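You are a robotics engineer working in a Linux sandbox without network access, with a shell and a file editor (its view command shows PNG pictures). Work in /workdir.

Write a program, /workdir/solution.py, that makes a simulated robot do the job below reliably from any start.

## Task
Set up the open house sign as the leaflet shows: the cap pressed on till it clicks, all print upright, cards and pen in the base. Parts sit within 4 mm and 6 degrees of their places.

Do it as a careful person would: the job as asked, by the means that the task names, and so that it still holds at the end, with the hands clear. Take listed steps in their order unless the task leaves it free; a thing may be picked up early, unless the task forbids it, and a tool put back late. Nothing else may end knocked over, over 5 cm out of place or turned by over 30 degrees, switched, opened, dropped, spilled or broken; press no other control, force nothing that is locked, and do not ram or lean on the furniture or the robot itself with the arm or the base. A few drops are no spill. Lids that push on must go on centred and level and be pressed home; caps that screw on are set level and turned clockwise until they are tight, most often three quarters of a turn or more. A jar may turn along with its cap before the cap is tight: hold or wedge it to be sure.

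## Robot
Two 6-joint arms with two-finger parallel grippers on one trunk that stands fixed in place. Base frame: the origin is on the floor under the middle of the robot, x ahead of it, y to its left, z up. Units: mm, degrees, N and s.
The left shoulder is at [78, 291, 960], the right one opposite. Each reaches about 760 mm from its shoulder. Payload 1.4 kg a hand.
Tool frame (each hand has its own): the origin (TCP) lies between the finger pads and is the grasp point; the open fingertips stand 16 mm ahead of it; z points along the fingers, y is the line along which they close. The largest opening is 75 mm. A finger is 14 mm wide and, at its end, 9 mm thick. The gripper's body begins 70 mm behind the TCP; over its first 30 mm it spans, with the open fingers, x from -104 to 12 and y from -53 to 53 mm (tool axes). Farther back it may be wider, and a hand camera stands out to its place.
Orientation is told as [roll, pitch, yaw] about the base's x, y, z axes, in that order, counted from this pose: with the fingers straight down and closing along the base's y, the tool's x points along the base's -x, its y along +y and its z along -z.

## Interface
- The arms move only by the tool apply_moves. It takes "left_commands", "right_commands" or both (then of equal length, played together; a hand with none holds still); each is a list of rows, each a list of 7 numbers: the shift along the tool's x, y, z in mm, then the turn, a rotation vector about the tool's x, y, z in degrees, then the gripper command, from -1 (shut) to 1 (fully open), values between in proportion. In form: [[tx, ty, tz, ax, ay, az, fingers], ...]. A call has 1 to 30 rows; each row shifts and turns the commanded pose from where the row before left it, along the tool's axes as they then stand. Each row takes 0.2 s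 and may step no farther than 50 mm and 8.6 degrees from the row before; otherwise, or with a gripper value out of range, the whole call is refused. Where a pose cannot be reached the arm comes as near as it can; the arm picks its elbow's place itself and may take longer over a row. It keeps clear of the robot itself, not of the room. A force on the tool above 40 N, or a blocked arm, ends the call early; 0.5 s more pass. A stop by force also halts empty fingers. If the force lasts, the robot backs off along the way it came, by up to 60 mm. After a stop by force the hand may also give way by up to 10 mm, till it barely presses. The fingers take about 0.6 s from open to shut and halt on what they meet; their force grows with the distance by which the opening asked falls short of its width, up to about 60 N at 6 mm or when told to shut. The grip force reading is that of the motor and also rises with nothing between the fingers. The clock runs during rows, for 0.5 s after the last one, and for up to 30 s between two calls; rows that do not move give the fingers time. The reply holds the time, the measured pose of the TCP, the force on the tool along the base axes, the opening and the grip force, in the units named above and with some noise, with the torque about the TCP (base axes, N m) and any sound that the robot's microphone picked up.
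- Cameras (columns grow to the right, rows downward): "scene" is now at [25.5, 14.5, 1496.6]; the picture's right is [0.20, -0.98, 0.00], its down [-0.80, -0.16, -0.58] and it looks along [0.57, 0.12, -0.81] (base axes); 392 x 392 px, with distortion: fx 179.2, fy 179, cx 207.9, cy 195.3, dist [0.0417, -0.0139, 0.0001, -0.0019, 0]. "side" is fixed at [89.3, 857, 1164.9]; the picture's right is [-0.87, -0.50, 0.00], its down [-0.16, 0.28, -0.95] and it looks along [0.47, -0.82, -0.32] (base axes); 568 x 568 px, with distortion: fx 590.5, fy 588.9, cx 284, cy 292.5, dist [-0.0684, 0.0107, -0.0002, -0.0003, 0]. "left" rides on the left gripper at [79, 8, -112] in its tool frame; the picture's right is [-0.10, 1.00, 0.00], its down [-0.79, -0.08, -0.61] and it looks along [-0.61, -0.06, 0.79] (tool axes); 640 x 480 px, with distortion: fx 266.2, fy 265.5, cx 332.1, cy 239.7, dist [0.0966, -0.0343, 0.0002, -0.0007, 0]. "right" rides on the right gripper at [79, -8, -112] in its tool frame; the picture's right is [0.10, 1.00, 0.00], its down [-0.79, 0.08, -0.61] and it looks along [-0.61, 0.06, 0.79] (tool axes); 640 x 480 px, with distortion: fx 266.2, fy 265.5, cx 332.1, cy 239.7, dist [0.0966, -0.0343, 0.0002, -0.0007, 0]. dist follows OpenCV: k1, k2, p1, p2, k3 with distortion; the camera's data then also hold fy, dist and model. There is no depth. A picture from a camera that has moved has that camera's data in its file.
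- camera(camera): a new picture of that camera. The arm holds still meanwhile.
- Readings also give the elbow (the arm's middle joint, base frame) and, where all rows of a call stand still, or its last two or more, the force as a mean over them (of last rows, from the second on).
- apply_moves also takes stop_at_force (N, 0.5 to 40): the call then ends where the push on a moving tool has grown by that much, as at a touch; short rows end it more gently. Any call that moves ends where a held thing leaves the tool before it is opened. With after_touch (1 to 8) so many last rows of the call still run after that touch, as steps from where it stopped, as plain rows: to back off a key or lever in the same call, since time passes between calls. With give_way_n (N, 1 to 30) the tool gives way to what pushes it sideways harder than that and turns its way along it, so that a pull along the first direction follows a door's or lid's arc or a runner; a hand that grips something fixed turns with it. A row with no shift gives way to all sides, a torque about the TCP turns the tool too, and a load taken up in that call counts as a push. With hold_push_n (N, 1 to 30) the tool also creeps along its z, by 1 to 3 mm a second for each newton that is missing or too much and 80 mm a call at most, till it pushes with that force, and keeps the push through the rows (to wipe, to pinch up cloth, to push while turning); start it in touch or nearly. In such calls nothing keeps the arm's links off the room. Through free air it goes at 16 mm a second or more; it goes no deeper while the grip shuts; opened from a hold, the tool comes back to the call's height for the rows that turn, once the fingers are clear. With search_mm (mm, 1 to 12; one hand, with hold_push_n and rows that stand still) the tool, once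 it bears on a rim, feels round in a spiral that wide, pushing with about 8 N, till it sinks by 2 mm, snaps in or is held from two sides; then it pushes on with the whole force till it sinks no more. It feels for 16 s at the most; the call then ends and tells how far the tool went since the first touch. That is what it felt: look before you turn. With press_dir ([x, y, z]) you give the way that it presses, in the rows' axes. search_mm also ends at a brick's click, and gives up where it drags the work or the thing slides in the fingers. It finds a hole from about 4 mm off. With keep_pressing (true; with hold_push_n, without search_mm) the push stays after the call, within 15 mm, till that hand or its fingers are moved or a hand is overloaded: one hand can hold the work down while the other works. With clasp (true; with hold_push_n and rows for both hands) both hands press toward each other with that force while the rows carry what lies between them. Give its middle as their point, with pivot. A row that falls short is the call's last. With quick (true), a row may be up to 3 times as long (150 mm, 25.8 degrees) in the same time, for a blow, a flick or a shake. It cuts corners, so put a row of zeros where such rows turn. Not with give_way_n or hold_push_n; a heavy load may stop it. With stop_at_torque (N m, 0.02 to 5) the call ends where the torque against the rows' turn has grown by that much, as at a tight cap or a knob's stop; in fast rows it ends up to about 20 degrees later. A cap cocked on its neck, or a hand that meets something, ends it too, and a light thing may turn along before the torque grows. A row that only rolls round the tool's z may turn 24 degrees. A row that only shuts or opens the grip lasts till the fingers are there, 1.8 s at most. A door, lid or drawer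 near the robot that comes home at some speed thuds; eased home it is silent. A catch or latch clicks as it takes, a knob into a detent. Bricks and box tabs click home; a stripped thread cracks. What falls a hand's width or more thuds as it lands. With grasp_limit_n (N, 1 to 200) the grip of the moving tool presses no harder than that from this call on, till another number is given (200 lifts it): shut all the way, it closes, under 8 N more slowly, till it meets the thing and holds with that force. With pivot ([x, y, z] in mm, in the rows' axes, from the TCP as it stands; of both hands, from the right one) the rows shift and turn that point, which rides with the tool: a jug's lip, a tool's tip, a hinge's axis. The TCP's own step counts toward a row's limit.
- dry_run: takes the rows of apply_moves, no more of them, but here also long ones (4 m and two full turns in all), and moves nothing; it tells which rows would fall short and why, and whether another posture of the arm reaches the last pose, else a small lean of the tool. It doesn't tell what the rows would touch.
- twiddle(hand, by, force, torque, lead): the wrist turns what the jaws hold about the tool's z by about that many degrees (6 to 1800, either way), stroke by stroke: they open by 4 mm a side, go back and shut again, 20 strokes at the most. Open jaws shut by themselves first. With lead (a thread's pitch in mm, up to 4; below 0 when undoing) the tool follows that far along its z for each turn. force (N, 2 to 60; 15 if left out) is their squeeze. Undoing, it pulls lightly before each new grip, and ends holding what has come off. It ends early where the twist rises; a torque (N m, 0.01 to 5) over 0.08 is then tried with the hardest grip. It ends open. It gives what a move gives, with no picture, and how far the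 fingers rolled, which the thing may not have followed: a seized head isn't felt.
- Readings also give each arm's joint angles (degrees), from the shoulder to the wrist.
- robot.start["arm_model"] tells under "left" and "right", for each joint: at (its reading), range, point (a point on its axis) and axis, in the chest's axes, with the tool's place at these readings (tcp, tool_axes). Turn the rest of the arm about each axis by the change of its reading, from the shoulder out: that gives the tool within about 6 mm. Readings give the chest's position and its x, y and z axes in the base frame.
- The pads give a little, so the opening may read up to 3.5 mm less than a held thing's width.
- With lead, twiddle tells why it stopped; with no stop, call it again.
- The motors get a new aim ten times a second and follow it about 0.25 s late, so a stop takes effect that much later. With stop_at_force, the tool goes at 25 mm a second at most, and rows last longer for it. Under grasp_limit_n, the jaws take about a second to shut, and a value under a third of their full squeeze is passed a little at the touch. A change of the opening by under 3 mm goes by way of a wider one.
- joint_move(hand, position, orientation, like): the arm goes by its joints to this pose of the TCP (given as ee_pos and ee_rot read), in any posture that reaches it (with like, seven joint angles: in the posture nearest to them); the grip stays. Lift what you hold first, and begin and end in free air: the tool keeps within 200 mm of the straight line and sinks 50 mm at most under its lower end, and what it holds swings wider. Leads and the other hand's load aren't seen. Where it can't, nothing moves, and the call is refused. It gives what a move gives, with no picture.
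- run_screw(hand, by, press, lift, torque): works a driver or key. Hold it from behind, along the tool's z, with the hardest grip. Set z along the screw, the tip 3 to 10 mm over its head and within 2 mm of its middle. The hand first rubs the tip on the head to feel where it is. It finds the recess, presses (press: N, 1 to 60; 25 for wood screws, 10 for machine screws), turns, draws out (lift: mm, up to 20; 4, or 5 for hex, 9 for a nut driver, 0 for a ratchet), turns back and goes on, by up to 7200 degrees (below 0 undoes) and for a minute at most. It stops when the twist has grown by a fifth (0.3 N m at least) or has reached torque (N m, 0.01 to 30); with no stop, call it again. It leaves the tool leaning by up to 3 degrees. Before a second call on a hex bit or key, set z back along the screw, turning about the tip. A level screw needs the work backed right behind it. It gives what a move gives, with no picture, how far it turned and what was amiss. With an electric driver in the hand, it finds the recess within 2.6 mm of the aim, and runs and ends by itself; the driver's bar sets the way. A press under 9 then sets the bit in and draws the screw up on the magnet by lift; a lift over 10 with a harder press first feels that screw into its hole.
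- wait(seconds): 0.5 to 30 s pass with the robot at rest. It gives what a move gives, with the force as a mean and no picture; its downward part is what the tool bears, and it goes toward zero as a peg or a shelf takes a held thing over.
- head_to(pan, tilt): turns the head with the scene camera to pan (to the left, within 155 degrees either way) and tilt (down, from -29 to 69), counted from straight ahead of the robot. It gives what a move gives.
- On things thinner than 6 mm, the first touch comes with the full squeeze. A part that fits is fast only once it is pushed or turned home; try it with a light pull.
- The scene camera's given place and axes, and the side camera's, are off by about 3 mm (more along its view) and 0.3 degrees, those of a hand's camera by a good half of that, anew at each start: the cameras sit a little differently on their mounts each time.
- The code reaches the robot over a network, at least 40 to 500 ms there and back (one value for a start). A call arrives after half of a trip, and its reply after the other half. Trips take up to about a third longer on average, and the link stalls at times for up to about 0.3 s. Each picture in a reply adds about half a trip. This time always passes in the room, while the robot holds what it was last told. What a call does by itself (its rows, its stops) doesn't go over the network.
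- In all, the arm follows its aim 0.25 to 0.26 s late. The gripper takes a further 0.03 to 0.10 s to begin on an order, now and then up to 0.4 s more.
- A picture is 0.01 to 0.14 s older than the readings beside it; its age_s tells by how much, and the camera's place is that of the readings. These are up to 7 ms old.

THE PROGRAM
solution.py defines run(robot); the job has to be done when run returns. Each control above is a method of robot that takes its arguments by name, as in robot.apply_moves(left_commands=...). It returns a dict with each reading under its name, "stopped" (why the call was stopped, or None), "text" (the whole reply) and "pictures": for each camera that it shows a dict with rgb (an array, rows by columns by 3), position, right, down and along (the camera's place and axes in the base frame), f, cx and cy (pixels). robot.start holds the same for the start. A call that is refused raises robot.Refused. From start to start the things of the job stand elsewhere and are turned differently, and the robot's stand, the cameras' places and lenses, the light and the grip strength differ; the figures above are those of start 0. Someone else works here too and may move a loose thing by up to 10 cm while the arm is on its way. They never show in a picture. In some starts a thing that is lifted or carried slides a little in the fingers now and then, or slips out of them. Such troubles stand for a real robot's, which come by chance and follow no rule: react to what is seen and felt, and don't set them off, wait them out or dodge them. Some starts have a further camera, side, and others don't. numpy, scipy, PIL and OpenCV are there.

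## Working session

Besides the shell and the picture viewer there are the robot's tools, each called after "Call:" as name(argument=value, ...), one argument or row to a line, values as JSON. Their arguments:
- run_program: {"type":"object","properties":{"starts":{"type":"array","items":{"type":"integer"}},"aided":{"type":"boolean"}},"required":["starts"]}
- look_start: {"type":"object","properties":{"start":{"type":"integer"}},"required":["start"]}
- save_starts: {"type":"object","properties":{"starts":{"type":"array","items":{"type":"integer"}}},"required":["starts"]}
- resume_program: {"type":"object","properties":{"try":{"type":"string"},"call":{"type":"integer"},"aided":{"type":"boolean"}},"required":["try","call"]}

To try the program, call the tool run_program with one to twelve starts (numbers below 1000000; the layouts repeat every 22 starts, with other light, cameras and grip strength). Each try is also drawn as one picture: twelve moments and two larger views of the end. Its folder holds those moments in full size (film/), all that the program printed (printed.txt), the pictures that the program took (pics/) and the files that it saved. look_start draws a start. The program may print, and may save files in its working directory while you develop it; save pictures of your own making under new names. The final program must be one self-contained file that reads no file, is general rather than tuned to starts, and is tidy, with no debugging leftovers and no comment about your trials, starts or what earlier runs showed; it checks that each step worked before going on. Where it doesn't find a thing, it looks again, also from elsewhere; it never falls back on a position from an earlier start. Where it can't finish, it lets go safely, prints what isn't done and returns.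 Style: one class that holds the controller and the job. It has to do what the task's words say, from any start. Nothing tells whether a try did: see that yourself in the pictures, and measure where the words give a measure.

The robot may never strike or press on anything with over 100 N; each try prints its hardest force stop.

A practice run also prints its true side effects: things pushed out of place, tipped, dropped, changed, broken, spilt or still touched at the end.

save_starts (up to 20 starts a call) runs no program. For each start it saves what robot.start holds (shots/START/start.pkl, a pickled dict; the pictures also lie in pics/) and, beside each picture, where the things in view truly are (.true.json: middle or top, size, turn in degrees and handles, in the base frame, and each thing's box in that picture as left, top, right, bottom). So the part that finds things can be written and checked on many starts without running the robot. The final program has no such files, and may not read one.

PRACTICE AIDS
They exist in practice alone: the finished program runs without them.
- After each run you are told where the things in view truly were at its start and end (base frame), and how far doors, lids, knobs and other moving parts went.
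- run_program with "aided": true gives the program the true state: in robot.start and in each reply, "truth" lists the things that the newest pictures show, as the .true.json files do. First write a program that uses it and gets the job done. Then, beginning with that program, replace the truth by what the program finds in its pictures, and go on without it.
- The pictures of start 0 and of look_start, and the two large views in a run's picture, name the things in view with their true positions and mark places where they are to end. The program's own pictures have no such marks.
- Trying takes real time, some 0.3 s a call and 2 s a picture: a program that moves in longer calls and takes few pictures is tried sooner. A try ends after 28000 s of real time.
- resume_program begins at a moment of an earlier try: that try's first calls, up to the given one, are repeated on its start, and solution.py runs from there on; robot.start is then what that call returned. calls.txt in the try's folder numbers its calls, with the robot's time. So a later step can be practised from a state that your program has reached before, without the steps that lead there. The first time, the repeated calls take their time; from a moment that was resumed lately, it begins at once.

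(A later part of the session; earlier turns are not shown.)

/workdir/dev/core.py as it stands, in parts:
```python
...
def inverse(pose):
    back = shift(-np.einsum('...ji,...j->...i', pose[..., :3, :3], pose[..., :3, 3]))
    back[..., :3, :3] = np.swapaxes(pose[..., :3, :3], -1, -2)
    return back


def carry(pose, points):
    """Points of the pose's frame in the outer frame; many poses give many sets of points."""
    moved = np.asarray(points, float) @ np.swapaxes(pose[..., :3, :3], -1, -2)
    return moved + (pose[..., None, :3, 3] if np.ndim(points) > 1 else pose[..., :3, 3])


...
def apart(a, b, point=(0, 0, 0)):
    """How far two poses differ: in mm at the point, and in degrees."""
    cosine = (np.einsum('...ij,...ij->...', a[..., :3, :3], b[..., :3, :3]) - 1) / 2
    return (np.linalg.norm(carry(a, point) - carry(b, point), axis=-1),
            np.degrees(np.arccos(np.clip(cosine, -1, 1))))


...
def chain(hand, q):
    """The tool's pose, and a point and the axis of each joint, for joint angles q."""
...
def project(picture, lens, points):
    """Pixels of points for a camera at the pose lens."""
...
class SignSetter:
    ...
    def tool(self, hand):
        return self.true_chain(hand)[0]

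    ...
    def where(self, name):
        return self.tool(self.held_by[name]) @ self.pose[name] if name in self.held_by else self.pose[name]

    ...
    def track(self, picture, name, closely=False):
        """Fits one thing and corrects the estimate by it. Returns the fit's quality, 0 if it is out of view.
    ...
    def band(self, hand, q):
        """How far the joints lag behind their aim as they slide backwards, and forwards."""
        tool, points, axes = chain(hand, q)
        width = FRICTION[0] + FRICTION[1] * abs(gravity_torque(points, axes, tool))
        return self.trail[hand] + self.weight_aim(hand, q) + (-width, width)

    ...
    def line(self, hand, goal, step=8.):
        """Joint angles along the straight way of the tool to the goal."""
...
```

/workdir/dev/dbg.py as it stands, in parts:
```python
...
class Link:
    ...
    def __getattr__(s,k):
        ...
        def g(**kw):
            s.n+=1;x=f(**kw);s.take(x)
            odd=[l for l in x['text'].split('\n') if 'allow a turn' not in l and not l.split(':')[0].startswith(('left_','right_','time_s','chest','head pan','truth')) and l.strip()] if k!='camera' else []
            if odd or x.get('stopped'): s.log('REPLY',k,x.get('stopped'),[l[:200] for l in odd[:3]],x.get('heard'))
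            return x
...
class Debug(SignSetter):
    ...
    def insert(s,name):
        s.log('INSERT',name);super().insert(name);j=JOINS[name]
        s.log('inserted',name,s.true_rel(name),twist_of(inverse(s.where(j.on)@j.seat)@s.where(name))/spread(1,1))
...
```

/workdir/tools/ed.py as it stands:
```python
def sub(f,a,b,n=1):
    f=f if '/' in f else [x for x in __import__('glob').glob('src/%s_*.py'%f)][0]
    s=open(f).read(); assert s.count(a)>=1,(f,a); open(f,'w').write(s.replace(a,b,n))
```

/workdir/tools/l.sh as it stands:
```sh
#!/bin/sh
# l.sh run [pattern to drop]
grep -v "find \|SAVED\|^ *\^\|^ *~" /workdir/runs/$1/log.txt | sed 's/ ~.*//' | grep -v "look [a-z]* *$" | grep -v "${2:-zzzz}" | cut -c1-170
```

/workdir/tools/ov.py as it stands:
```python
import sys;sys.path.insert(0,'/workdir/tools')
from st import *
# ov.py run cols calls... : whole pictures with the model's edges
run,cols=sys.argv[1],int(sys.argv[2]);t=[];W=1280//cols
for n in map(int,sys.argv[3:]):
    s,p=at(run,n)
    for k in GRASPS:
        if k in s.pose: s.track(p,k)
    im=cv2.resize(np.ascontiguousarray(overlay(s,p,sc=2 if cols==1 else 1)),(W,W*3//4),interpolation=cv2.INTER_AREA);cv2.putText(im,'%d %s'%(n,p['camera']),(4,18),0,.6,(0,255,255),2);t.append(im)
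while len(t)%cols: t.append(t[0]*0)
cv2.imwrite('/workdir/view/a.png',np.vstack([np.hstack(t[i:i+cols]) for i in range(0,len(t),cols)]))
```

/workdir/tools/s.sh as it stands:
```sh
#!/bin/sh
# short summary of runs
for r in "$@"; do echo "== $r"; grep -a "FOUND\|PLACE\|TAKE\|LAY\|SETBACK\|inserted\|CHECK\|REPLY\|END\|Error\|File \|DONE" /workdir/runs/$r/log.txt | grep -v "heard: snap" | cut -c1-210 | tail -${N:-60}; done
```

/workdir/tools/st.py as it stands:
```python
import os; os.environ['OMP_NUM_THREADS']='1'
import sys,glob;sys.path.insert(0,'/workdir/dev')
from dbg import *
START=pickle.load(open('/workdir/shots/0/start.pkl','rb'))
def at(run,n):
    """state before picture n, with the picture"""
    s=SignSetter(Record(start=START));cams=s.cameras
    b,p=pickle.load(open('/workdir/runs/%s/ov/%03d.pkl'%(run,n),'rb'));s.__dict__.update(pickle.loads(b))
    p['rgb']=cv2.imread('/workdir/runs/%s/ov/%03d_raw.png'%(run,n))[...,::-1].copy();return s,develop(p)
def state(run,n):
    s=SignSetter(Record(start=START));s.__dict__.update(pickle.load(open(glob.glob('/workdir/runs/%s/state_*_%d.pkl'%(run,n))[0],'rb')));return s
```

View /workdir/runs/025_start0/film.png

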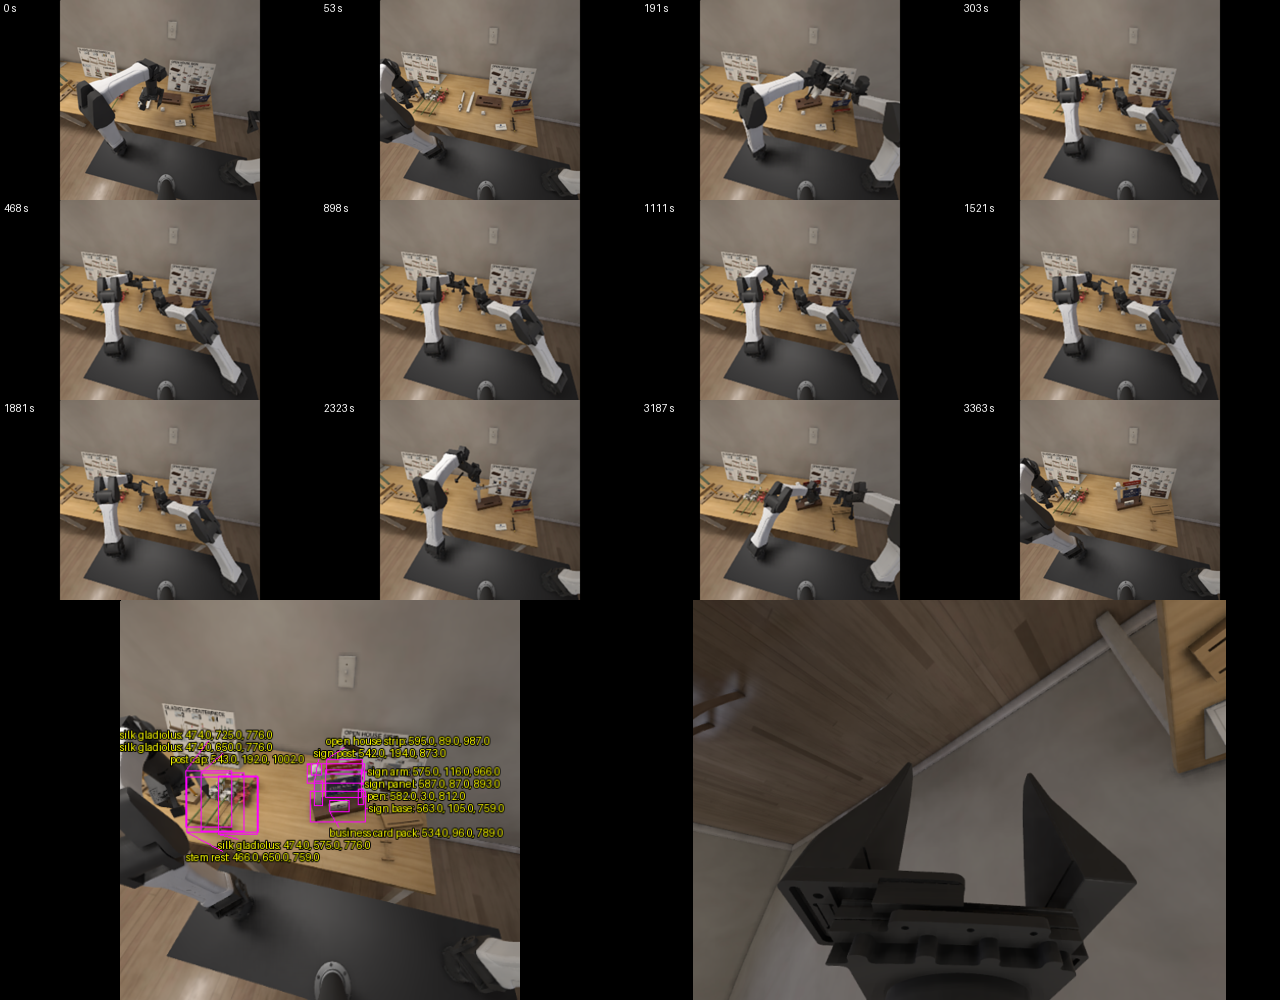

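```bash
cd /workdir; python3 - <<'E'
import sys;sys.path.insert(0,'tools')
from ed import sub
sub('dev/dbg.py',"'head pan','truth'))","'head pan','truth','stops so far'))")
E
sed -i '/stops so far: [0-9]*.\] None$/d' runs/025_start0/log.txt; N=90 sh tools/s.sh 025_start0; sh tools/l.sh 025_start0 | sed -n '/TAKE base/,/TAKE arm/p' | head -130
```

```text
== 025_start0
[25] FOUND bas[-4.  1.  0.] pos[-4.  2. -0.] arm[-5.  2.  0.] cap[-4.  1. -0.] pan[-2.  1.  0.] str[-3.  1. -0.] car[-4. -0. -0.] pen[-3.  0.  0.] [[[468.0, 548.0, 740.0], [604.0, 644.0, 831.0]], [[476.0, 644.0
[25] PLACE [565.3 105.2] -88 inf [530.    1.2] -17 37
[25] TAKE base left 0
[35] LAY base [530.    1.2 740. ] -17
[37] REPLY apply_moves stopped in row 24 (left hand): the arm was blocked; the commanded pose is now the measured one ['stops so far: 1', 'stopped in row 24 (left hand): the arm was blocked; the commanded pose 
[38] SETBACK base stopped in row 24 (left hand): the arm was blocked; the commanded pose is now the measured one ['work', 'bring', 'bring', 'lay', 'lay', 'carry_to', 'travel', 'glide', 'drive', 'send']
[42] PLACE [552.  -21.5] -34 40 [555.8 109.1] -63 37
[42] LAY base [555.8 109.1 740. ] -63
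[49] DONE base real 123 sim 145
[49] TAKE post left 61
[61] TAKE post right 166
[354] SETBACK post it does not go in ['work', 'bring', 'bring', 'insert', 'insert']
[596] SETBACK post it does not go in ['work', 'bring', 'bring', 'insert', 'insert']
[832] REPLY apply_moves stopped in row 30 (right hand): the arm was blocked; the commanded pose is now the measured one ['stops so far: 2', 'stopped in row 30 (right hand): the arm was blocked; the commanded po
[833] SETBACK post stopped in row 30 (right hand): the arm was blocked; the commanded pose is now the measured one ['work', 'bring', 'bring', 'insert', 'insert', 'push_home', 'drive', 'send']
[834] LAY post [341.6 122.  753. ] -146
[848] PLACE [559.3 106.9] -63 29
[848] TAKE post right 40
[882] inserted post TRUE [-0.2 -0.7 -0.5] yaw -90 tilt 0 [-0.  -0.1  0.3 -0.   0.2  0.1]
[882] DONE post real 1577 sim 2149
[882] TAKE arm left 4
[933] inserted arm TRUE [ 2.3  0.1 -2. ] yaw 0 tilt 2 [ 0.1  1.7  0.3  0.7  0.6 -0.5]
[933] DONE arm real 1681 sim 2274
[933] TAKE cap left 23
[975] inserted cap TRUE [ 3.4 -0.3  0. ] yaw 90 tilt 1 [ 0.3  0.3  0.8  0.4 -0.4  0.3]
[975] DONE cap real 1770 sim 2388
[975] TAKE panel right 19
[1060] inserted panel TRUE [ 1.5  0.  -3.8] yaw 0 tilt 2 [ 0.9 -0.5  0.8 -0.7  0.   0.3]
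[1060] DONE panel real 1894 sim 2554
[1060] TAKE strip left 6
[1174] SETBACK strip it does not go in ['work', 'bring', 'bring', 'insert', 'insert']
[1187] TAKE strip right 138
[1206] TAKE strip left 6
[1257] inserted strip TRUE [ 4.2 -2.1 -3. ] yaw 0 tilt 2 [ 0.   0.1 -0.8  0.8  1.  -0.2]
[1257] DONE strip real 2317 sim 3055
[1257] TAKE cards right 5
[1280] TAKE cards left 60
[1321] inserted cards TRUE [-0.1  0.1  0. ] yaw 0 tilt 0 [ 0.4  0.4  0.3  0.  -0.5  0.1]
[1321] DONE cards real 2426 sim 3193
[1321] TAKE pen right 5
[1359] inserted pen TRUE [-0.5  0.6  0. ] yaw 14 tilt 0 [-0.1 -0.8  1.6 -0.2 -0.  -0. ]
[1359] DONE pen real 2492 sim 3278
[1362] CHECK post TRUE [ 1.2 -0.3  0.5] yaw -90 tilt 1 [-0.2  0.7 -0.9 -0.1  1.   0.2]
[1364] CHECK arm TRUE [ 3.1 -0.3 -2. ] yaw 0 tilt 2 [-2.1 -1.7  2.   0.8  0.  -0.1]
[1368] CHECK cap TRUE [ 3.4 -0.3  0. ] yaw 90 tilt 1 [-0.5 -0.5  1.6  1.3 -1.1  0.1]
[1370] CHECK panel TRUE [ 1.9  0.9 -3.8] yaw 0 tilt 2 [ 1.4 -1.8 -0.7 -1.  -0.1 -0.6]
[1372] CHECK strip TRUE [ 3.8 -0.8 -3. ] yaw 0 tilt 2 [ 0.9  0.  -0.3  0.4  0.2  0.3]
[1375] CHECK cards TRUE [-0.1  0.1  0. ] yaw 0 tilt 0 [ 0.4  0.7  0.1 -0.2  0.5  0.2]
[1377] CHECK pen TRUE [-0.5  0.6  0. ] yaw 14 tilt 0 [-0.1 -0.9  2.2 -1.5 -0.5  0.3]
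[1383] END real 2543 cpu 374 sim 3363
[25] TAKE base left 0
[28] look left base 0.99[-3.2  2.9  0.1]
[30] look left base 0.85[-3.1  2.8  0.1]
[32] look left base 0.84[-3.1  2.7  0.1]
[33] grip left 0 -> 15.8 59.6
[35] look left base 0.82[-3.4  3.7  1.1]
[35] in hand [ 0.5  0.   0.4 -0.1  0.2 -0. ] width 15.8 lag [ 0.3 -5.2 -2.9 -1.8 -1.9 -0.4]
[35] LAY base [530.    1.2 740. ] -17
[37] REPLY apply_moves stopped in row 24 (left hand): the arm was blocked; the commanded pose is now the measured one ['stops so far: 1', 'stopped in row 24 (left hand): 
[38] SETBACK base stopped in row 24 (left hand): the arm was blocked; the commanded pose is now the measured one ['work', 'bring', 'bring', 'lay', 'lay', 'carry_to', 'tra
[39] grip right 75.0 -> 74.9 0.1
[40] look left base 0.86[-3.7  1.7 -0.2]
[41] look left base 0.88[-3.9  1.9 -0.4]
[42] look left base 0.92[-3.9  1.9 -0.6]
[42] PLACE [552.  -21.5] -34 40 [555.8 109.1] -63 37
[42] LAY base [555.8 109.1 740. ] -63
[44] look left base 0.92[-2.8  3.4  1.7]
[47] grip left 24.2 -> 23.8 0.7
[49] look left base 0.96[-4.3  2.4  0.1]
[49] DONE base real 123 sim 145
[49] TAKE post left 61
[52] look left post 0.77[-4.1  2.8 -0.3]
[54] look left post 0.67[-4.1  2.9 -0.3]
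[56] look left post 0.64[-4.6  3.   0.1]
[57] grip left 0 -> 25.4 60.0
[59] look left post 0.71[-4.6  2.1  0.3]
[59] in hand [-0.9 -0.1 -0.4  0.3 -0.3 -0.3] width 25.4 lag [-0.3 -2.2 -1.1  0.4 -0.8 -0.7]
[61] look left post 0.63[-3.3  1.1  0.4]
[61] TAKE post right 166
[63] look right post 1.00[-5.4  3.   0.4]
[64] look left post 0.71[-4.2  1.8 -0.1]
[66] look right post 0.98[-4.4  1.7  0.3]
[67] look left post 0.63[-4.4  1.7  0.3]
[69] look right post 0.92[-3.7  1.   0.5]
[81] settle right 12 miss [-2.6 -4.3 -0.4  0.   0.4 -0.1]
[82] grip right 0 -> 25.1 60.1
[83] grip left 50.0 -> 50.4 1.3
[85] look right post 1.00[-2.9  0.9  0.4]
[85] in hand [  4.2   0.1 -10.8   0.2  -6.    0.7] width 25.0 lag [-0.8  1.6 -1.1  1.8  1.4 -1.9]
[85] INSERT post
[89] look right post 0.82[-7.8  2.6  2.4]
[90] watch left from [-47.5 132.4 284.5] doubt 3.70
[91] look left base 0.93[-4.7  1.3  0.1] post 0.89[-5.1  1.   1.3]
[91]    offset 59.7 [-15.7  -6.6   0. ] [0.5 0.5 1.3] doubt 0.46
[93] look right base 0.00[-4.7  1.3  0.1] post 0.88[-1.7 -1.9  1.6]
[93]    offset 50.0 [-14.1  -8.2   0. ] [-0.2  0.3  1.1] doubt 0.51
[94] look left base 0.97[-4.7  1.4  0.1] post 0.81[-4.2  0.1  0.5]
[94]    offset 48.9 [-17.3  -9.6   0. ] [-0.2  0.4  1.8] doubt 0.42
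[106] settle right 12 miss [13.8  2.6 -3.9 -0.5 -0.3 -0.8]
[107] look right base 0.00[-4.7  1.4  0.1] post 0.82[-1.9 -0.8  0.3]
[107]    offset 47.7 [-15.6  -3.4   0. ] [0.4 0.7 1.7] doubt 1.74
[108] look left base 0.96[-4.7  1.4  0.1] post 0.77[-4.   0.6 -0.1]
[108]    offset 47.3 [-17.8  -3.6   0. ] [0.9 0.7 1.6] doubt 0.41
[120] settle right 12 miss [15.1  2.1 -3.7 -0.5 -0.7 -0.5]
[121] look right base 0.00[-4.7  1.4  0.1] post 0.83[-3.  -1.4  0.3]
[121]    offset 47.7 [-17.4  -2.6   0. ] [0.7 1.3 0.8] doubt 1.71
[122] look left base 0.92[-4.7  1.4  0.1] post 0.81[-4.6  0.3 -0.3]
[122]    offset 47.1 [-20.3  -2.7   0. ] [1.  1.6 1.1] doubt 0.39
[134] settle right 12 miss [13.5  2.  -3.3 -0.5 -0.3 -0.5]
[135] push post F -1 along 33.7 [-12.2 -11.3   0. ] [-1.8 -0.5  1.7] lag [-2.   1.8 -0.5 -1.  -0.9 -1.2]
[136] push post F -1 along 35.3 [-13.4  -7.1   0. ] [-1.   0.1  1.8] lag [-1.2  3.  -0.4 -4.  -0.7 -1.2]
[137] push post F 0 along 37.5 [-10.8  -5.    0. ] [ 0.3 -0.3 -0.4] lag [-1.3  3.2 -0.5 -3.9  1.1 -2.3]
[139] push post F 2 along 33.1 [-15.6 -10.4   0. ] [-1.4  0.8  0.6] lag [-1.3 -0.4  1.6 -0.1  0.6 -1. ]
[140] push post F -1 along 38.1 [-14.   -5.7   0. ] [-0.3  0.9  0.3] lag [-1.6  3.2  0.6 -3.9  0.5 -2.2]
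[141] push post F 0 along 45.7 [-14.1  -3.1   0. ] [0.1 1.2 1. ] lag [-2.   3.1  0.5 -2.5 -1.5 -1.1]
[143] push post F 2 along 33.2 [-11.8 -14.9   0. ] [-2.7 -0.3  1.2] lag [-1.1 -0.5  1.4 -0.8  1.  -2.2]
[144] push post F -1 along 34.5 [-11.4  -8.3   0. ] [-1.3  0.5  0.9] lag [-1.8  3.   0.5 -4.1  0.9 -1.2]
[145] push post F 0 along 38.7 [-8.5 -4.1  0. ] [ 0.2 -0.  -0.6] lag [-1.   3.4  0.5 -4.3  1.3 -2.5]
[147] push post F 2 along 33.2 [ -9.7 -11.4   0. ] [-1.5 -0.6  0.6] lag [-1.2 -0.2  1.2  0.1  0.6 -1.3]
[148] push post F -1 along 37.2 [-9.7 -6.6  0. ] [-0.4 -0.1  0.4] lag [-1.6  3.2  0.5 -4.1  0.5 -1.1]
[149] push post F 0 along 35.8 [-12.   -8.4   0. ] [-0.6 -0.1  0.6] lag [-1.2  3.   0.5 -1.6  0.5 -1.2]
[151] push post F 2 along 33.2 [-13.3  -9.5   0. ] [-0.9 -0.3  0.9] lag [-1.4 -0.3  1.4  0.6  0.6 -1.4]
[153] push post F 4 along 33.3 [-14.5  -9.8   0. ] [-0.8 -0.1  0.9] lag [-1.5  0.8  1.9  3.1  0.5 -1.5]
[155] push post F 6 along 33.2 [-15.8  -8.6   0. ] [-0.7  0.1  1.2] lag [-1.4  1.5  2.8  5.7  0.7 -1.7]
[157] push post F 8 along 33.4 [-16.3  -9.3   0. ] [-0.9  0.   1.3] lag [-1.5  2.5  3.5  8.   0.6 -1.7]
[158] look right base 0.00[-4.7  1.3  0.1] post 0.90[-6.5  3.1 -0. ]
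[158]    offset 33.4 [-15.3  -6.7   0. ] [-0.   0.1  1.5] doubt 2.29
[159] look left base 0.96[-4.5  1.4  0.1] post 0.77[-4.1  1.1  0.3]
[159]    offset 33.7 [-12.3  -5.9   0. ] [-0.2 -0.   0.5] doubt 0.41
[161] look right base 0.00[-4.5  1.6  0.1] post 0.90[-0.7 -1.7  0.6]
[161]    offset 43.0 [-8.8 -7.6  0. ] [-1.1 -0.5  0.3] doubt 1.48
[162] look left base 0.92[-4.7  1.6  0.1] post 0.80[-3.8  0.2 -0.5]
[162]    offset 41.9 [-12.9  -9.3   0. ] [-1.   0.   1.4] doubt 0.44
[174] settle right 12 miss [10.3  1.4 -3.9 -0.2 -0.3 -0.4]
[175] look right base 0.00[-4.7  1.6  0.1] post 0.84[-5.6  1.5  0.2]
[175]    offset 47.6 [-9.7 -0.8  0. ] [0.5 0.1 0.7] doubt 1.86
[176] look left base 0.88[-4.7  1.6  0.1] post 0.74[-4.9  1.5  0.9]
[176]    offset 48.3 [-9.4 -0.1  0. ] [0.5 0.1 0.2] doubt 0.41
[188] settle right 12 miss [13.4  2.7 -3.2 -0.1 -0.  -0.4]
[189] look right base 0.00[-4.7  1.6  0.1] post 0.93[-2.1 -1.7  0.3]
[189]    offset 45.7 [-17.3  -3.5   0. ] [0.3 0.1 0.8] doubt 0.49
[190] look left base 0.90[-4.7  1.7  0.1] post 0.80[-4.6  0.2 -0.3]
[190]    offset 45.0 [-20.5  -4.8   0. ] [0.2 0.3 1. ] doubt 0.38
[202] settle right 12 miss [16.1  2.8 -3.7 -0.2 -0.6 -0.3]
[203] push post F -1 along 33.8 [-10.1 -11.2   0. ] [-2.5 -0.   0.9] lag [-1.8  1.8 -0.3 -1.1 -1.  -1.2]
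[204] push post F -1 along 40.7 [-13.5  -3.1   0. ] [ 0.2  0.2 -0.3] lag [-1.3  3.3 -0.4 -3.4  1.2 -2.5]
[205] push post F 0 along 33.1 [-9.5 -7.   0. ] [-1.4 -0.3  0.4] lag [-1.9  1.8 -0.4  0.  -2.  -1.2]
[206] push post F -1 along 33.4 [-12.7  -7.7   0. ] [-1.3 -0.2  0.8] lag [-1.2  3.  -0.3 -4.  -0.9 -1.2]
[207] push post F 0 along 34.5 [-16.2  -7.5   0. ] [-1.   0.1  1. ] lag [-2.   2.9 -0.3 -1.  -0.8 -1.2]
[209] push post F 2 along 32.7 [-18.9  -9.5   0. ] [-0.7  0.3  1.6] lag [-1.6 -0.3  1.3  1.   0.9 -1.8]
[211] push post F 4 along 32.8 [-18.3  -9.6   0. ] [-0.9  0.2  1.6] lag [-1.5  0.6  2.2  3.   1.1 -1.8]
[213] push post F 6 along 32.9 [-18.9 -10.6   0. ] [-0.9  0.3  1.6] lag [-1.6  1.7  2.6  5.6  1.  -2. ]
[215] push post F 8 along 32.9 [-19.1 -11.2   0. ] [-1.2  0.4  1.6] lag [-1.5  2.7  3.4  7.7  0.9 -2.2]
[216] look right base 0.00[-4.7  1.7  0.1] post 0.79[-5.7  1.5 -0. ]
[216]    offset 33.3 [-16.2  -8.5   0. ] [-0.4  0.2  1.7] doubt 2.50
[217] look left base 0.99[-4.6  2.   0.1] post 0.91[-4.1  1.4  0.3]
[217]    offset 33.6 [-15.4  -8.    0. ] [-0.3  0.1  1. ] doubt 0.36
[219] look right base 0.00[-4.6  2.   0.1] post 0.81[-1.6 -2.2  0.2]
[219]    offset 46.5 [-11.4  -8.2   0. ] [-0.9 -0.1  0.8] doubt 1.43
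[220] look left base 0.97[-4.6  1.9  0.2] post 0.83[-4.5  0.5  0.4]
[220]    offset 46.7 [-15.8  -9.4   0. ] [-0.8  0.2  1.5] doubt 0.42
[232] settle right 12 miss [11.   1.1 -4.3 -0.2 -0.5 -0.4]
[233] look right base 0.00[-4.6  1.9  0.2] post 0.91[-4.9  1.4  0.1]
[233]    offset 48.4 [-10.2  -0.1   0. ] [0.5 0.6 0.9] doubt 1.67
[234] look left base 0.90[-4.6  1.9  0.2] post 0.81[-4.5  1.4  0.2]
[234]    offset 48.6 [-9.9  0.1  0. ] [0.4 0.6 0.5] doubt 0.38
[246] settle right 12 miss [12.4  1.2 -3.4 -0.1 -0.6 -0.4]
[247] look right base 0.00[-4.6  1.9  0.2] post 0.86[-1.8 -0.9  0.9]
[247]    offset 46.3 [-16.2  -1.6   0. ] [0.3 1.2 0.7] doubt 0.44
[248] look left base 0.95[-4.6  1.9  0.2] post 0.81[-4.2  0.5  0.1]
[248]    offset 45.5 [-19.2  -3.2   0. ] [0.2 1.5 0.9] doubt 0.39
[260] settle right 12 miss [14.   1.6 -4.4 -0.3 -0.8 -0.3]
[261] push post F -1 along 37.0 [-9.  -9.8  0. ] [-2.2  0.5  0.8] lag [-1.7  1.8 -0.5 -0.9 -0.9 -1.2]
[262] push post F -1 along 38.6 [-10.4  -4.6   0. ] [-0.5  0.5 -0.2] lag [-1.2  3.  -0.5 -3.8  1.1 -2.6]
[263] push post F 0 along 46.9 [-16.6  -2.3   0. ] [0.1 1.3 1.3] lag [-1.9  3.  -0.5 -2.2 -1.2 -1.4]
[265] push post F 2 along 32.9 [-12.5 -15.8   0. ] [-2.5 -0.   1.3] lag [-1.2 -0.6  0.8  0.   1.1 -2.3]
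[266] push post F -1 along 39.4 [-17.6  -6.2   0. ] [-0.2  1.7  1. ] lag [-1.8  3.3  0.4 -3.6  0.9 -1. ]
[267] push post F 0 along 46.4 [-13.6  -3.    0. ] [0.3 2.2 1. ] lag [-1.8  3.1  0.1 -2.3 -1.2 -1.2]
[268] push post F 2 along 32.9 [-10.2 -14.6   0. ] [-2.5  0.1  1. ] lag [-1.  -0.6  1.  -0.2  1.  -2.5]
[269] push post F -1 along 35.7 [-9.7 -4.9  0. ] [ 0.4  0.  -0.5] lag [-1.1  3.1  0.2 -3.4  1.5 -2.5]
```

```bash
cd /workdir; sed -n 30,45p runs/025_start0/calls.txt | cut -c1-300; cat > tools/t2.py <<'E'
import sys;sys.path.insert(0,'/workdir/tools')
from st import *
for n in (35,38):
    s=state('025_start0',n)
    for h in HANDS:
        print(n,h,'q',s.q[h],'lag',s.lag(h),'aim-tool mm,deg',np.round(apart(chain(h,s.q[h])[0],chain(h,s.aim[h])[0]),1),s.tool(h)[:3,3],s.reply[h+'_force'], 'band',s.band(h,s.q[h]))
    print(s.where('base')[:3,3])
E
python3 tools/t2.py; python3 tools/ov.py 025_start0 2 35 40
```

```text
30 96.1 s camera
31 98.6 s apply_moves
32 98.9 s camera
33 101.1 s apply_moves
34 104.8 s apply_moves
35 105.2 s camera
36 111.4 s apply_moves
37 118.0 s apply_moves
38 119.0 s joint_move
39 120.4 s apply_moves
40 120.8 s camera
41 121.6 s camera
42 122.4 s camera
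43 134.7 s apply_moves
44 135.0 s camera
45 138.3 s apply_moves
35 left q [ 13.1  45.5  82.7  33.2  45.9 -73. ] lag [ 0.3 -5.2 -2.9 -1.8 -1.9 -0.4] aim-tool mm,deg [72.1 10.4] [516.7 114.9 813.4] [-0.1, 0.1, -10.5] band [[-0.4 -4.3 -2.6 -4.9 -3.7 -2.2]
 [ 0.4 -0.8 -0.7 -2.5 -1.8 -0.5]]
35 right q [ 24.7  11.3  87.2  77.7  87.4 -14.6] lag [ 0.1  0.7 -0.7  0.9 -1.  -0.5] aim-tool mm,deg [3.2 1.4] [ 326.9 -180.6 1000.7] [-2.7, -1.0, -2.8] band [[-0.4 -1.4 -1.2 -1.  -1.1 -0.8]
 [ 0.3  1.   0.9  1.1  1.   0.8]]
[563.3 107.8 771.1]
38 left q [38.9 38.9 76.1 14.3 92.4  0.1] lag [ 0.  -0.5 -1.  -3.4  0.2 -0.3] aim-tool mm,deg [26.8  4.9] [522.3 -55.8 911.5] [-0.6, 0.7, -4.3] band [[-0.4 -4.6 -3.1 -7.1  0.2 -2.2]
 [ 0.4 -0.9 -0.9 -4.3  2.2 -0.5]]
38 right q [-45.    0.1  90.   70.   89.7   0.1] lag [-0.4 -1.3  0.9 -1.1  1.2  0.7] aim-tool mm,deg [6.2 2.4] [ 279.1 -517.  1045.6] [-0.1, 0.7, -0.4] band [[-0.4 -1.3 -1.3 -1.1 -1.1 -0.8]
 [ 0.3  0.8  0.9  1.2  1.   0.8]]
[556.7 -22.8 869.8]
```

View /workdir/view/a.png

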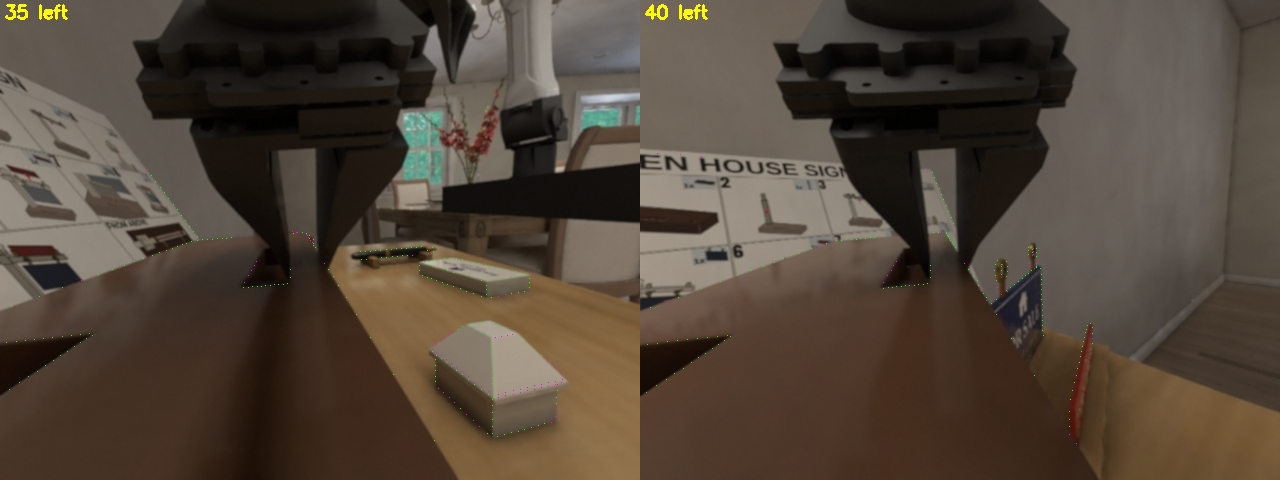

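```bash
cd /workdir; sh tools/l.sh 025_start0 | sed -n '/^\[1060\] TAKE strip/,/^\[1257\] DONE/p' | grep -v "look " | cut -c1-130 | awk 'NR<62 || NR>125'; echo; sh tools/l.sh 025_start6 | sed -n '/TAKE base/,/TAKE post/p'
```

```text
[1060] TAKE strip left 6
[1070] settle left 2 miss [ 0.4  0.1 -0.3 -0.4  0.2  0.3]
[1071] grip left 0 -> 2.9 60.0
[1073] in hand [ 0.5  0.5 -0.1  0.   0.3  0.1] width 2.9 lag [-0.3 -2.6 -1.9  1.7 -0.9  0.9]
[1073] INSERT strip
[1078] watch right from [-168.2 -100.   143.7] doubt 5.99
[1079]    offset 23.7 [-13.6  -2.1   0. ] [ 1.4 18.9 -0.5] doubt 1.56
[1082] watch right from [  12.5 -203.8   42.7] doubt 1.77
[1083]    offset 28.8 [-3.3  1.1  0. ] [-1.7 -0.4 -0.2] doubt 0.75
[1086] watch right from [-123.4 -143.8    6.7] doubt 0.80
[1087]    offset 27.8 [-1.   0.4  0. ] [0.4 0.  0.3] doubt 0.42
[1089]    offset 31.5 [-0.3  0.9  0. ] [ 0.5 -0.3  0.4] doubt 0.43
[1090]    offset 31.2 [-0.2  0.9  0. ] [ 0.4 -0.2  0.4] doubt 0.37
[1092] settle left 2 miss [-0.  -0.4 -0.4  0.1 -0.1 -0.4]
[1093]    offset 26.1 [0.  0.4 0. ] [-0.2  0.2  0.3] doubt 0.38
[1094]    offset 26.2 [0.1 0.4 0. ] [-0.2  0.2  0.3] doubt 0.34
[1095] push strip F -1 along 20.6 [0.6 0.9 0. ] [-1.   0.6  0.5] lag [ 0.1  1.6 -1.7  1.   0.5  1.3]
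[1096] push strip F -1 along 12.7 [-0.6 -0.6  0. ] [-1.6  1.5  0.3] lag [ 0.1  1.5 -1.7  1.2  0.5 -0.6]
[1097] push strip F -1 along 7.6 [-0.8  0.3  0. ] [-1.7  1.8  0.2] lag [ 0.2  1.7 -1.7  1.2  0.5 -0.8]
[1098] push strip F -1 along 3.5 [-0.3 -0.2  0. ] [-1.6  1.9 -0.3] lag [ 0.2  1.8 -1.7  1.2  0.8 -1. ]
[1099] push strip F -1 along 3.4 [ 0.2 -0.5  0. ] [-1.5  1.9 -0.3] lag [ 0.1  2.1 -1.7  1.2  0.8 -0.8]
[1100] push strip F 0 along 3.4 [0.3 0.2 0. ] [-1.1  1.9 -0.4] lag [ 0.1  2.  -1.6  1.1  0.8  1. ]
[1101] push strip F 2 along 7.3 [-2.1  2.3  0. ] [ 0.2 -0.2  0.6] lag [-0.1  0.1  1.4  2.5 -0.5 -0.9]
[1102] push strip F 4 along 6.8 [-3.3  0.7  0. ] [-0.2  0.1  0.4] lag [-0.1  0.6  1.8  4.4  0.1 -0.8]
[1103]    offset 6.0 [0.3 0.7 0. ] [-0.2  0.7  0.4] doubt 3.27
[1104]    offset 5.4 [0.3 0.  0. ] [-0.3  1.1  0.3] doubt 0.73
[1106]    offset 23.1 [-2.5 -0.   0. ] [-0.3  0.5  0.8] doubt 1.06
[1107]    offset 25.4 [-2.6  1.6  0. ] [-0.6 -0.4  1.3] doubt 1.09
[1113] settle left 6 miss [ 0.7  0.3  0.   0.4  0.6 -0.1]
[1114]    offset 25.4 [-0.5 -0.4  0. ] [-1.1 -0.8  0.2] doubt 1.10
[1115]    offset 24.7 [-0.6 -0.1  0. ] [-1.  -0.7  0.3] doubt 1.06
[1116] push strip F -1 along 20.3 [-0.8  0.5  0. ] [-1.4 -0.5  0.3] lag [-0.3  1.8 -1.3  1.4 -0.8 -0.8]
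[1117] push strip F -1 along 16.4 [-0.5  1.   0. ] [-0.9 -0.3 -0.1] lag [-0.3  1.9 -1.3  1.4 -1.2 -0.4]
[1118] push strip F -1 along 15.6 [-0.3  0.5  0. ] [-1.5 -0.4 -0.2] lag [-0.2  2.  -1.2  1.4 -0.9  1.2]
[1119] push strip F 0 along 8.6 [-0.1  0.4  0. ] [-2.8  0.  -0.1] lag [-0.2  1.4 -1.1  1.4 -0.9  1. ]
[1120] push strip F -1 along 7.6 [-0.2  0.4  0. ] [-3.   0.1 -0.1] lag [-0.2  2.1 -1.1  1.5 -0.8  1.2]
[1121] push strip F 0 along 7.6 [-0.3  0.1  0. ] [-3.2  0.  -0.1] lag [-0.2  2.2 -1.1  1.5 -0.7  1.1]
[1122] push strip F 2 along 8.3 [-0.7  1.8  0. ] [ 0.  -0.4  0.1] lag [-0.2 -0.4  1.5  2.9 -0.2 -1.1]
[1123] push strip F 4 along 7.8 [-0.9  1.   0. ] [ 0.2 -0.1  0.2] lag [-0.3  0.3  2.   4.6  0.1 -0.7]
[1124]    offset 7.7 [-0.6  1.   0. ] [0.4 0.1 0.2] doubt 3.41
[1125]    offset 6.8 [0.  1.9 0. ] [0.4 0.4 0.7] doubt 0.94
[1127]    offset 24.4 [-1.2  0.9  0. ] [-0.2  0.2  0.1] doubt 1.43
[1128]    offset 25.6 [-1.1  0.3  0. ] [-0.2 -0.1 -0.1] doubt 1.07
[1129] push strip F -1 along 23.1 [-1.6 -1.4  0. ] [-1.5  0.3 -0.1] lag [-0.4  1.7 -1.6  0.6 -1.   0.9]
[1130] push strip F 0 along 22.0 [0.1 0.3 0. ] [-1.5 -0.2 -0.2] lag [-0.4  1.9 -1.5 -0.8 -0.7  1. ]
[1131] push strip F 2 along 18.3 [0.3 1.1 0. ] [ 0.6 -0.6 -0.4] lag [-0.3 -0.8  1.   3.8  0.2 -0.5]
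[1132] push strip F -1 along 18.3 [-0.   0.2  0. ] [ 0.2 -0.6 -0.4] lag [-0.3  2.1  0.   1.7  0.2  1.5]
[1133] push strip F 0 along 18.2 [0.1 0.4 0. ] [ 0.2 -0.6 -0.4] lag [-0.3  2.2  0.   1.6  0.2  1.5]
[1134] push strip F 2 along 18.1 [ 0.2 -0.4  0. ] [ 0.6 -0.6 -0.5] lag [-0.3 -0.4  1.1  3.6  0.3 -0.6]
[1135] push strip F 4 along 17.0 [ 1.3 -2.2  0. ] [ 0.3 -0.7 -0.8] lag [-0.4  0.   1.6  5.9  1.1 -0.8]
[1136]    offset 17.5 [-1.  -1.8  0. ] [ 0.  -1.2 -1. ] doubt 3.45
[1137]    offset 19.1 [-0.8 -0.4  0. ] [-0.1 -2.  -0.4] doubt 0.96
[1139]    offset 24.7 [-1.   1.2  0. ] [ 0.4  0.8 -0.2] doubt 2.09
[1140]    offset 23.4 [-1.1  1.3  0. ] [ 0.3  1.4 -0.2] doubt 0.87
[1145] settle left 5 miss [-0.6  0.1 -0.8  0.2 -0.8 -0.1]
[1146]    offset 28.6 [0.1 0.4 0. ] [-1.3  0.9  0.1] doubt 2.49
[1147]    offset 27.6 [0.2 0.2 0. ] [-1.2  1.2 -0.1] doubt 0.81
[1152] settle left 5 miss [-0.1 -0.1 -0.9  0.4 -0.9  0. ]
[1153]    offset 27.6 [0.3 0.2 0. ] [-1.1  1.4 -0. ] doubt 0.80
[1154]    offset 27.5 [0.3 0.2 0. ] [-1.1  1.4 -0.1] doubt 0.69
[1162] settle left 8 miss [ 0.2 -0.3  0.2 -0.1 -1.3  0.7]

[26] TAKE base right 0
[28] look right base 0.81[ 0.4  0.1 -0.2]
[30] look right base 0.87[ 0.7 -0.1 -0.2]
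[32] look right base 0.79[ 0.8  0.  -0.2]
[33] settle right 1 miss [ 0.6  0.6  0.4 -0.1  0.  -0.2]
[34] grip right 0 -> 15.9 52.1
[36] look right base 0.81[ 0.6 -1.6 -2.1]
[36] in hand [-2.1 -0.3  0.1 -0.7  0.2  0.9] width 15.9 lag [ 0.4 -5.9 -2.2 -2.9 -1.7  1. ]
[36] LAY base [501.4  56.6 740. ] -13
[39] look right base 0.87[ 1.9  0.7 -0.8]
[42] grip right 24.2 -> 23.7 0.0
[44] look right base 0.91[ 1.  -0.3 -0. ]
[44] TAKE base left 0
[47] look left base 0.36[-59.    8.7  -0.1]
[48] look left base 0.43[-59.    8.7  -0. ]
[48] SETBACK base it is not where it was ['work', 'bring', 'bring', 'take', 'take', 'confirm']
[49] grip left 36.5 -> 36.4 0.0
[50] grip right 35.7 -> 35.8 0.0
[51] watch left from [-95.  210.7 154.2] doubt 7.24
[52] look left base 0.38[-59.    8.8  -0. ]
[53] watch right from [-145.4 -269.8  239.1] doubt 7.33
[54] look right base 0.51[-59.1   8.7  -0. ]
[55] watch left from [-123.9  186.9  126. ] doubt 7.41
[56] look left base 0.44[-59.1   8.7  -0. ]
[57] watch right from [-136.3 -257.3  183.3] doubt 7.49
[58] look right base 0.42[-59.1   8.7  -0. ]
[77] watch right from [-136.5   76.9  132.6] doubt 7.57
[78] look right base 0.47[-59.2   8.8  -0. ]
[79] watch left from [-77.7 360.6 100.8] doubt 7.65
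[80] look left base 0.49[-59.2   8.8  -0. ]
[81] watch right from [-202.4  101.1  114.7] doubt 7.74
[82] look right base 0.53[-59.2   8.8  -0. ]
[83] watch left from [-23.4 376.4  58. ] doubt 7.82
[84] look left base 0.52[-59.2   8.8  -0. ]
[84] tracked base 1.00 0.96 1.00 0.99 0.69 0.97 0.96 0.97
[84] PLACE [560.7  46.8] -13 46
[84] TAKE post left 61
```

```bash
cd /workdir; grep -a "look.*str" runs/025_start6/log.txt | tail -32 | awk '{print $1,$3}' | tr '\n' ' '; cat > tools/t2.py <<'E'
import sys;sys.path.insert(0,'/workdir/tools')
from st import *
t=[]
for a in sys.argv[1:]:
    run,n=a.split(':');s,p=at(run,int(n));s.track(p,'strip');M=s.where('strip')
    lens=s.lens(p);eye=carry(inverse(M),lens[:3,3]);side=np.sign(eye[1])
    uu,zz=np.meshgrid(np.arange(-80,80,.125),np.arange(45,-3,-.125))
    P=carry(M,np.c_[-side*uu.ravel(),np.full(uu.size,2*side),zz.ravel()]);u=project(p,lens,P).reshape(*zz.shape,2)
    im=cv2.remap(np.ascontiguousarray(p['rgb'][...,::-1]),np.float32(u),None,cv2.INTER_CUBIC)
    for x in range(-70,80,10): cv2.line(im,((x+80)*8,0),((x+80)*8,14),(0,255,255),1);cv2.putText(im,str(x),((x+80)*8+2,24),0,.4,(0,255,255),1)
    for z in range(0,45,5): cv2.putText(im,'-%d'%z,(0,(45-z)*8+4),0,.4,(0,255,255),1)
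    t.append(im)
cv2.imwrite('/workdir/view/a.png',np.vstack(t))
E
python3 tools/t2.py 025_start6:449 025_start0:1372
```

```text
[183] left [199] left [229] left [233] left [268] right [270] right [272] right [279] right [281] right [284] left [285] right [287] left [288] right [290] left [295] left [299] left [301] right [304] right [307] right [309] left [310] right [314] left [315] right [320] left [321] right [324] left [325] right [430] left [434] left [443] right [445] right [449] right 
```

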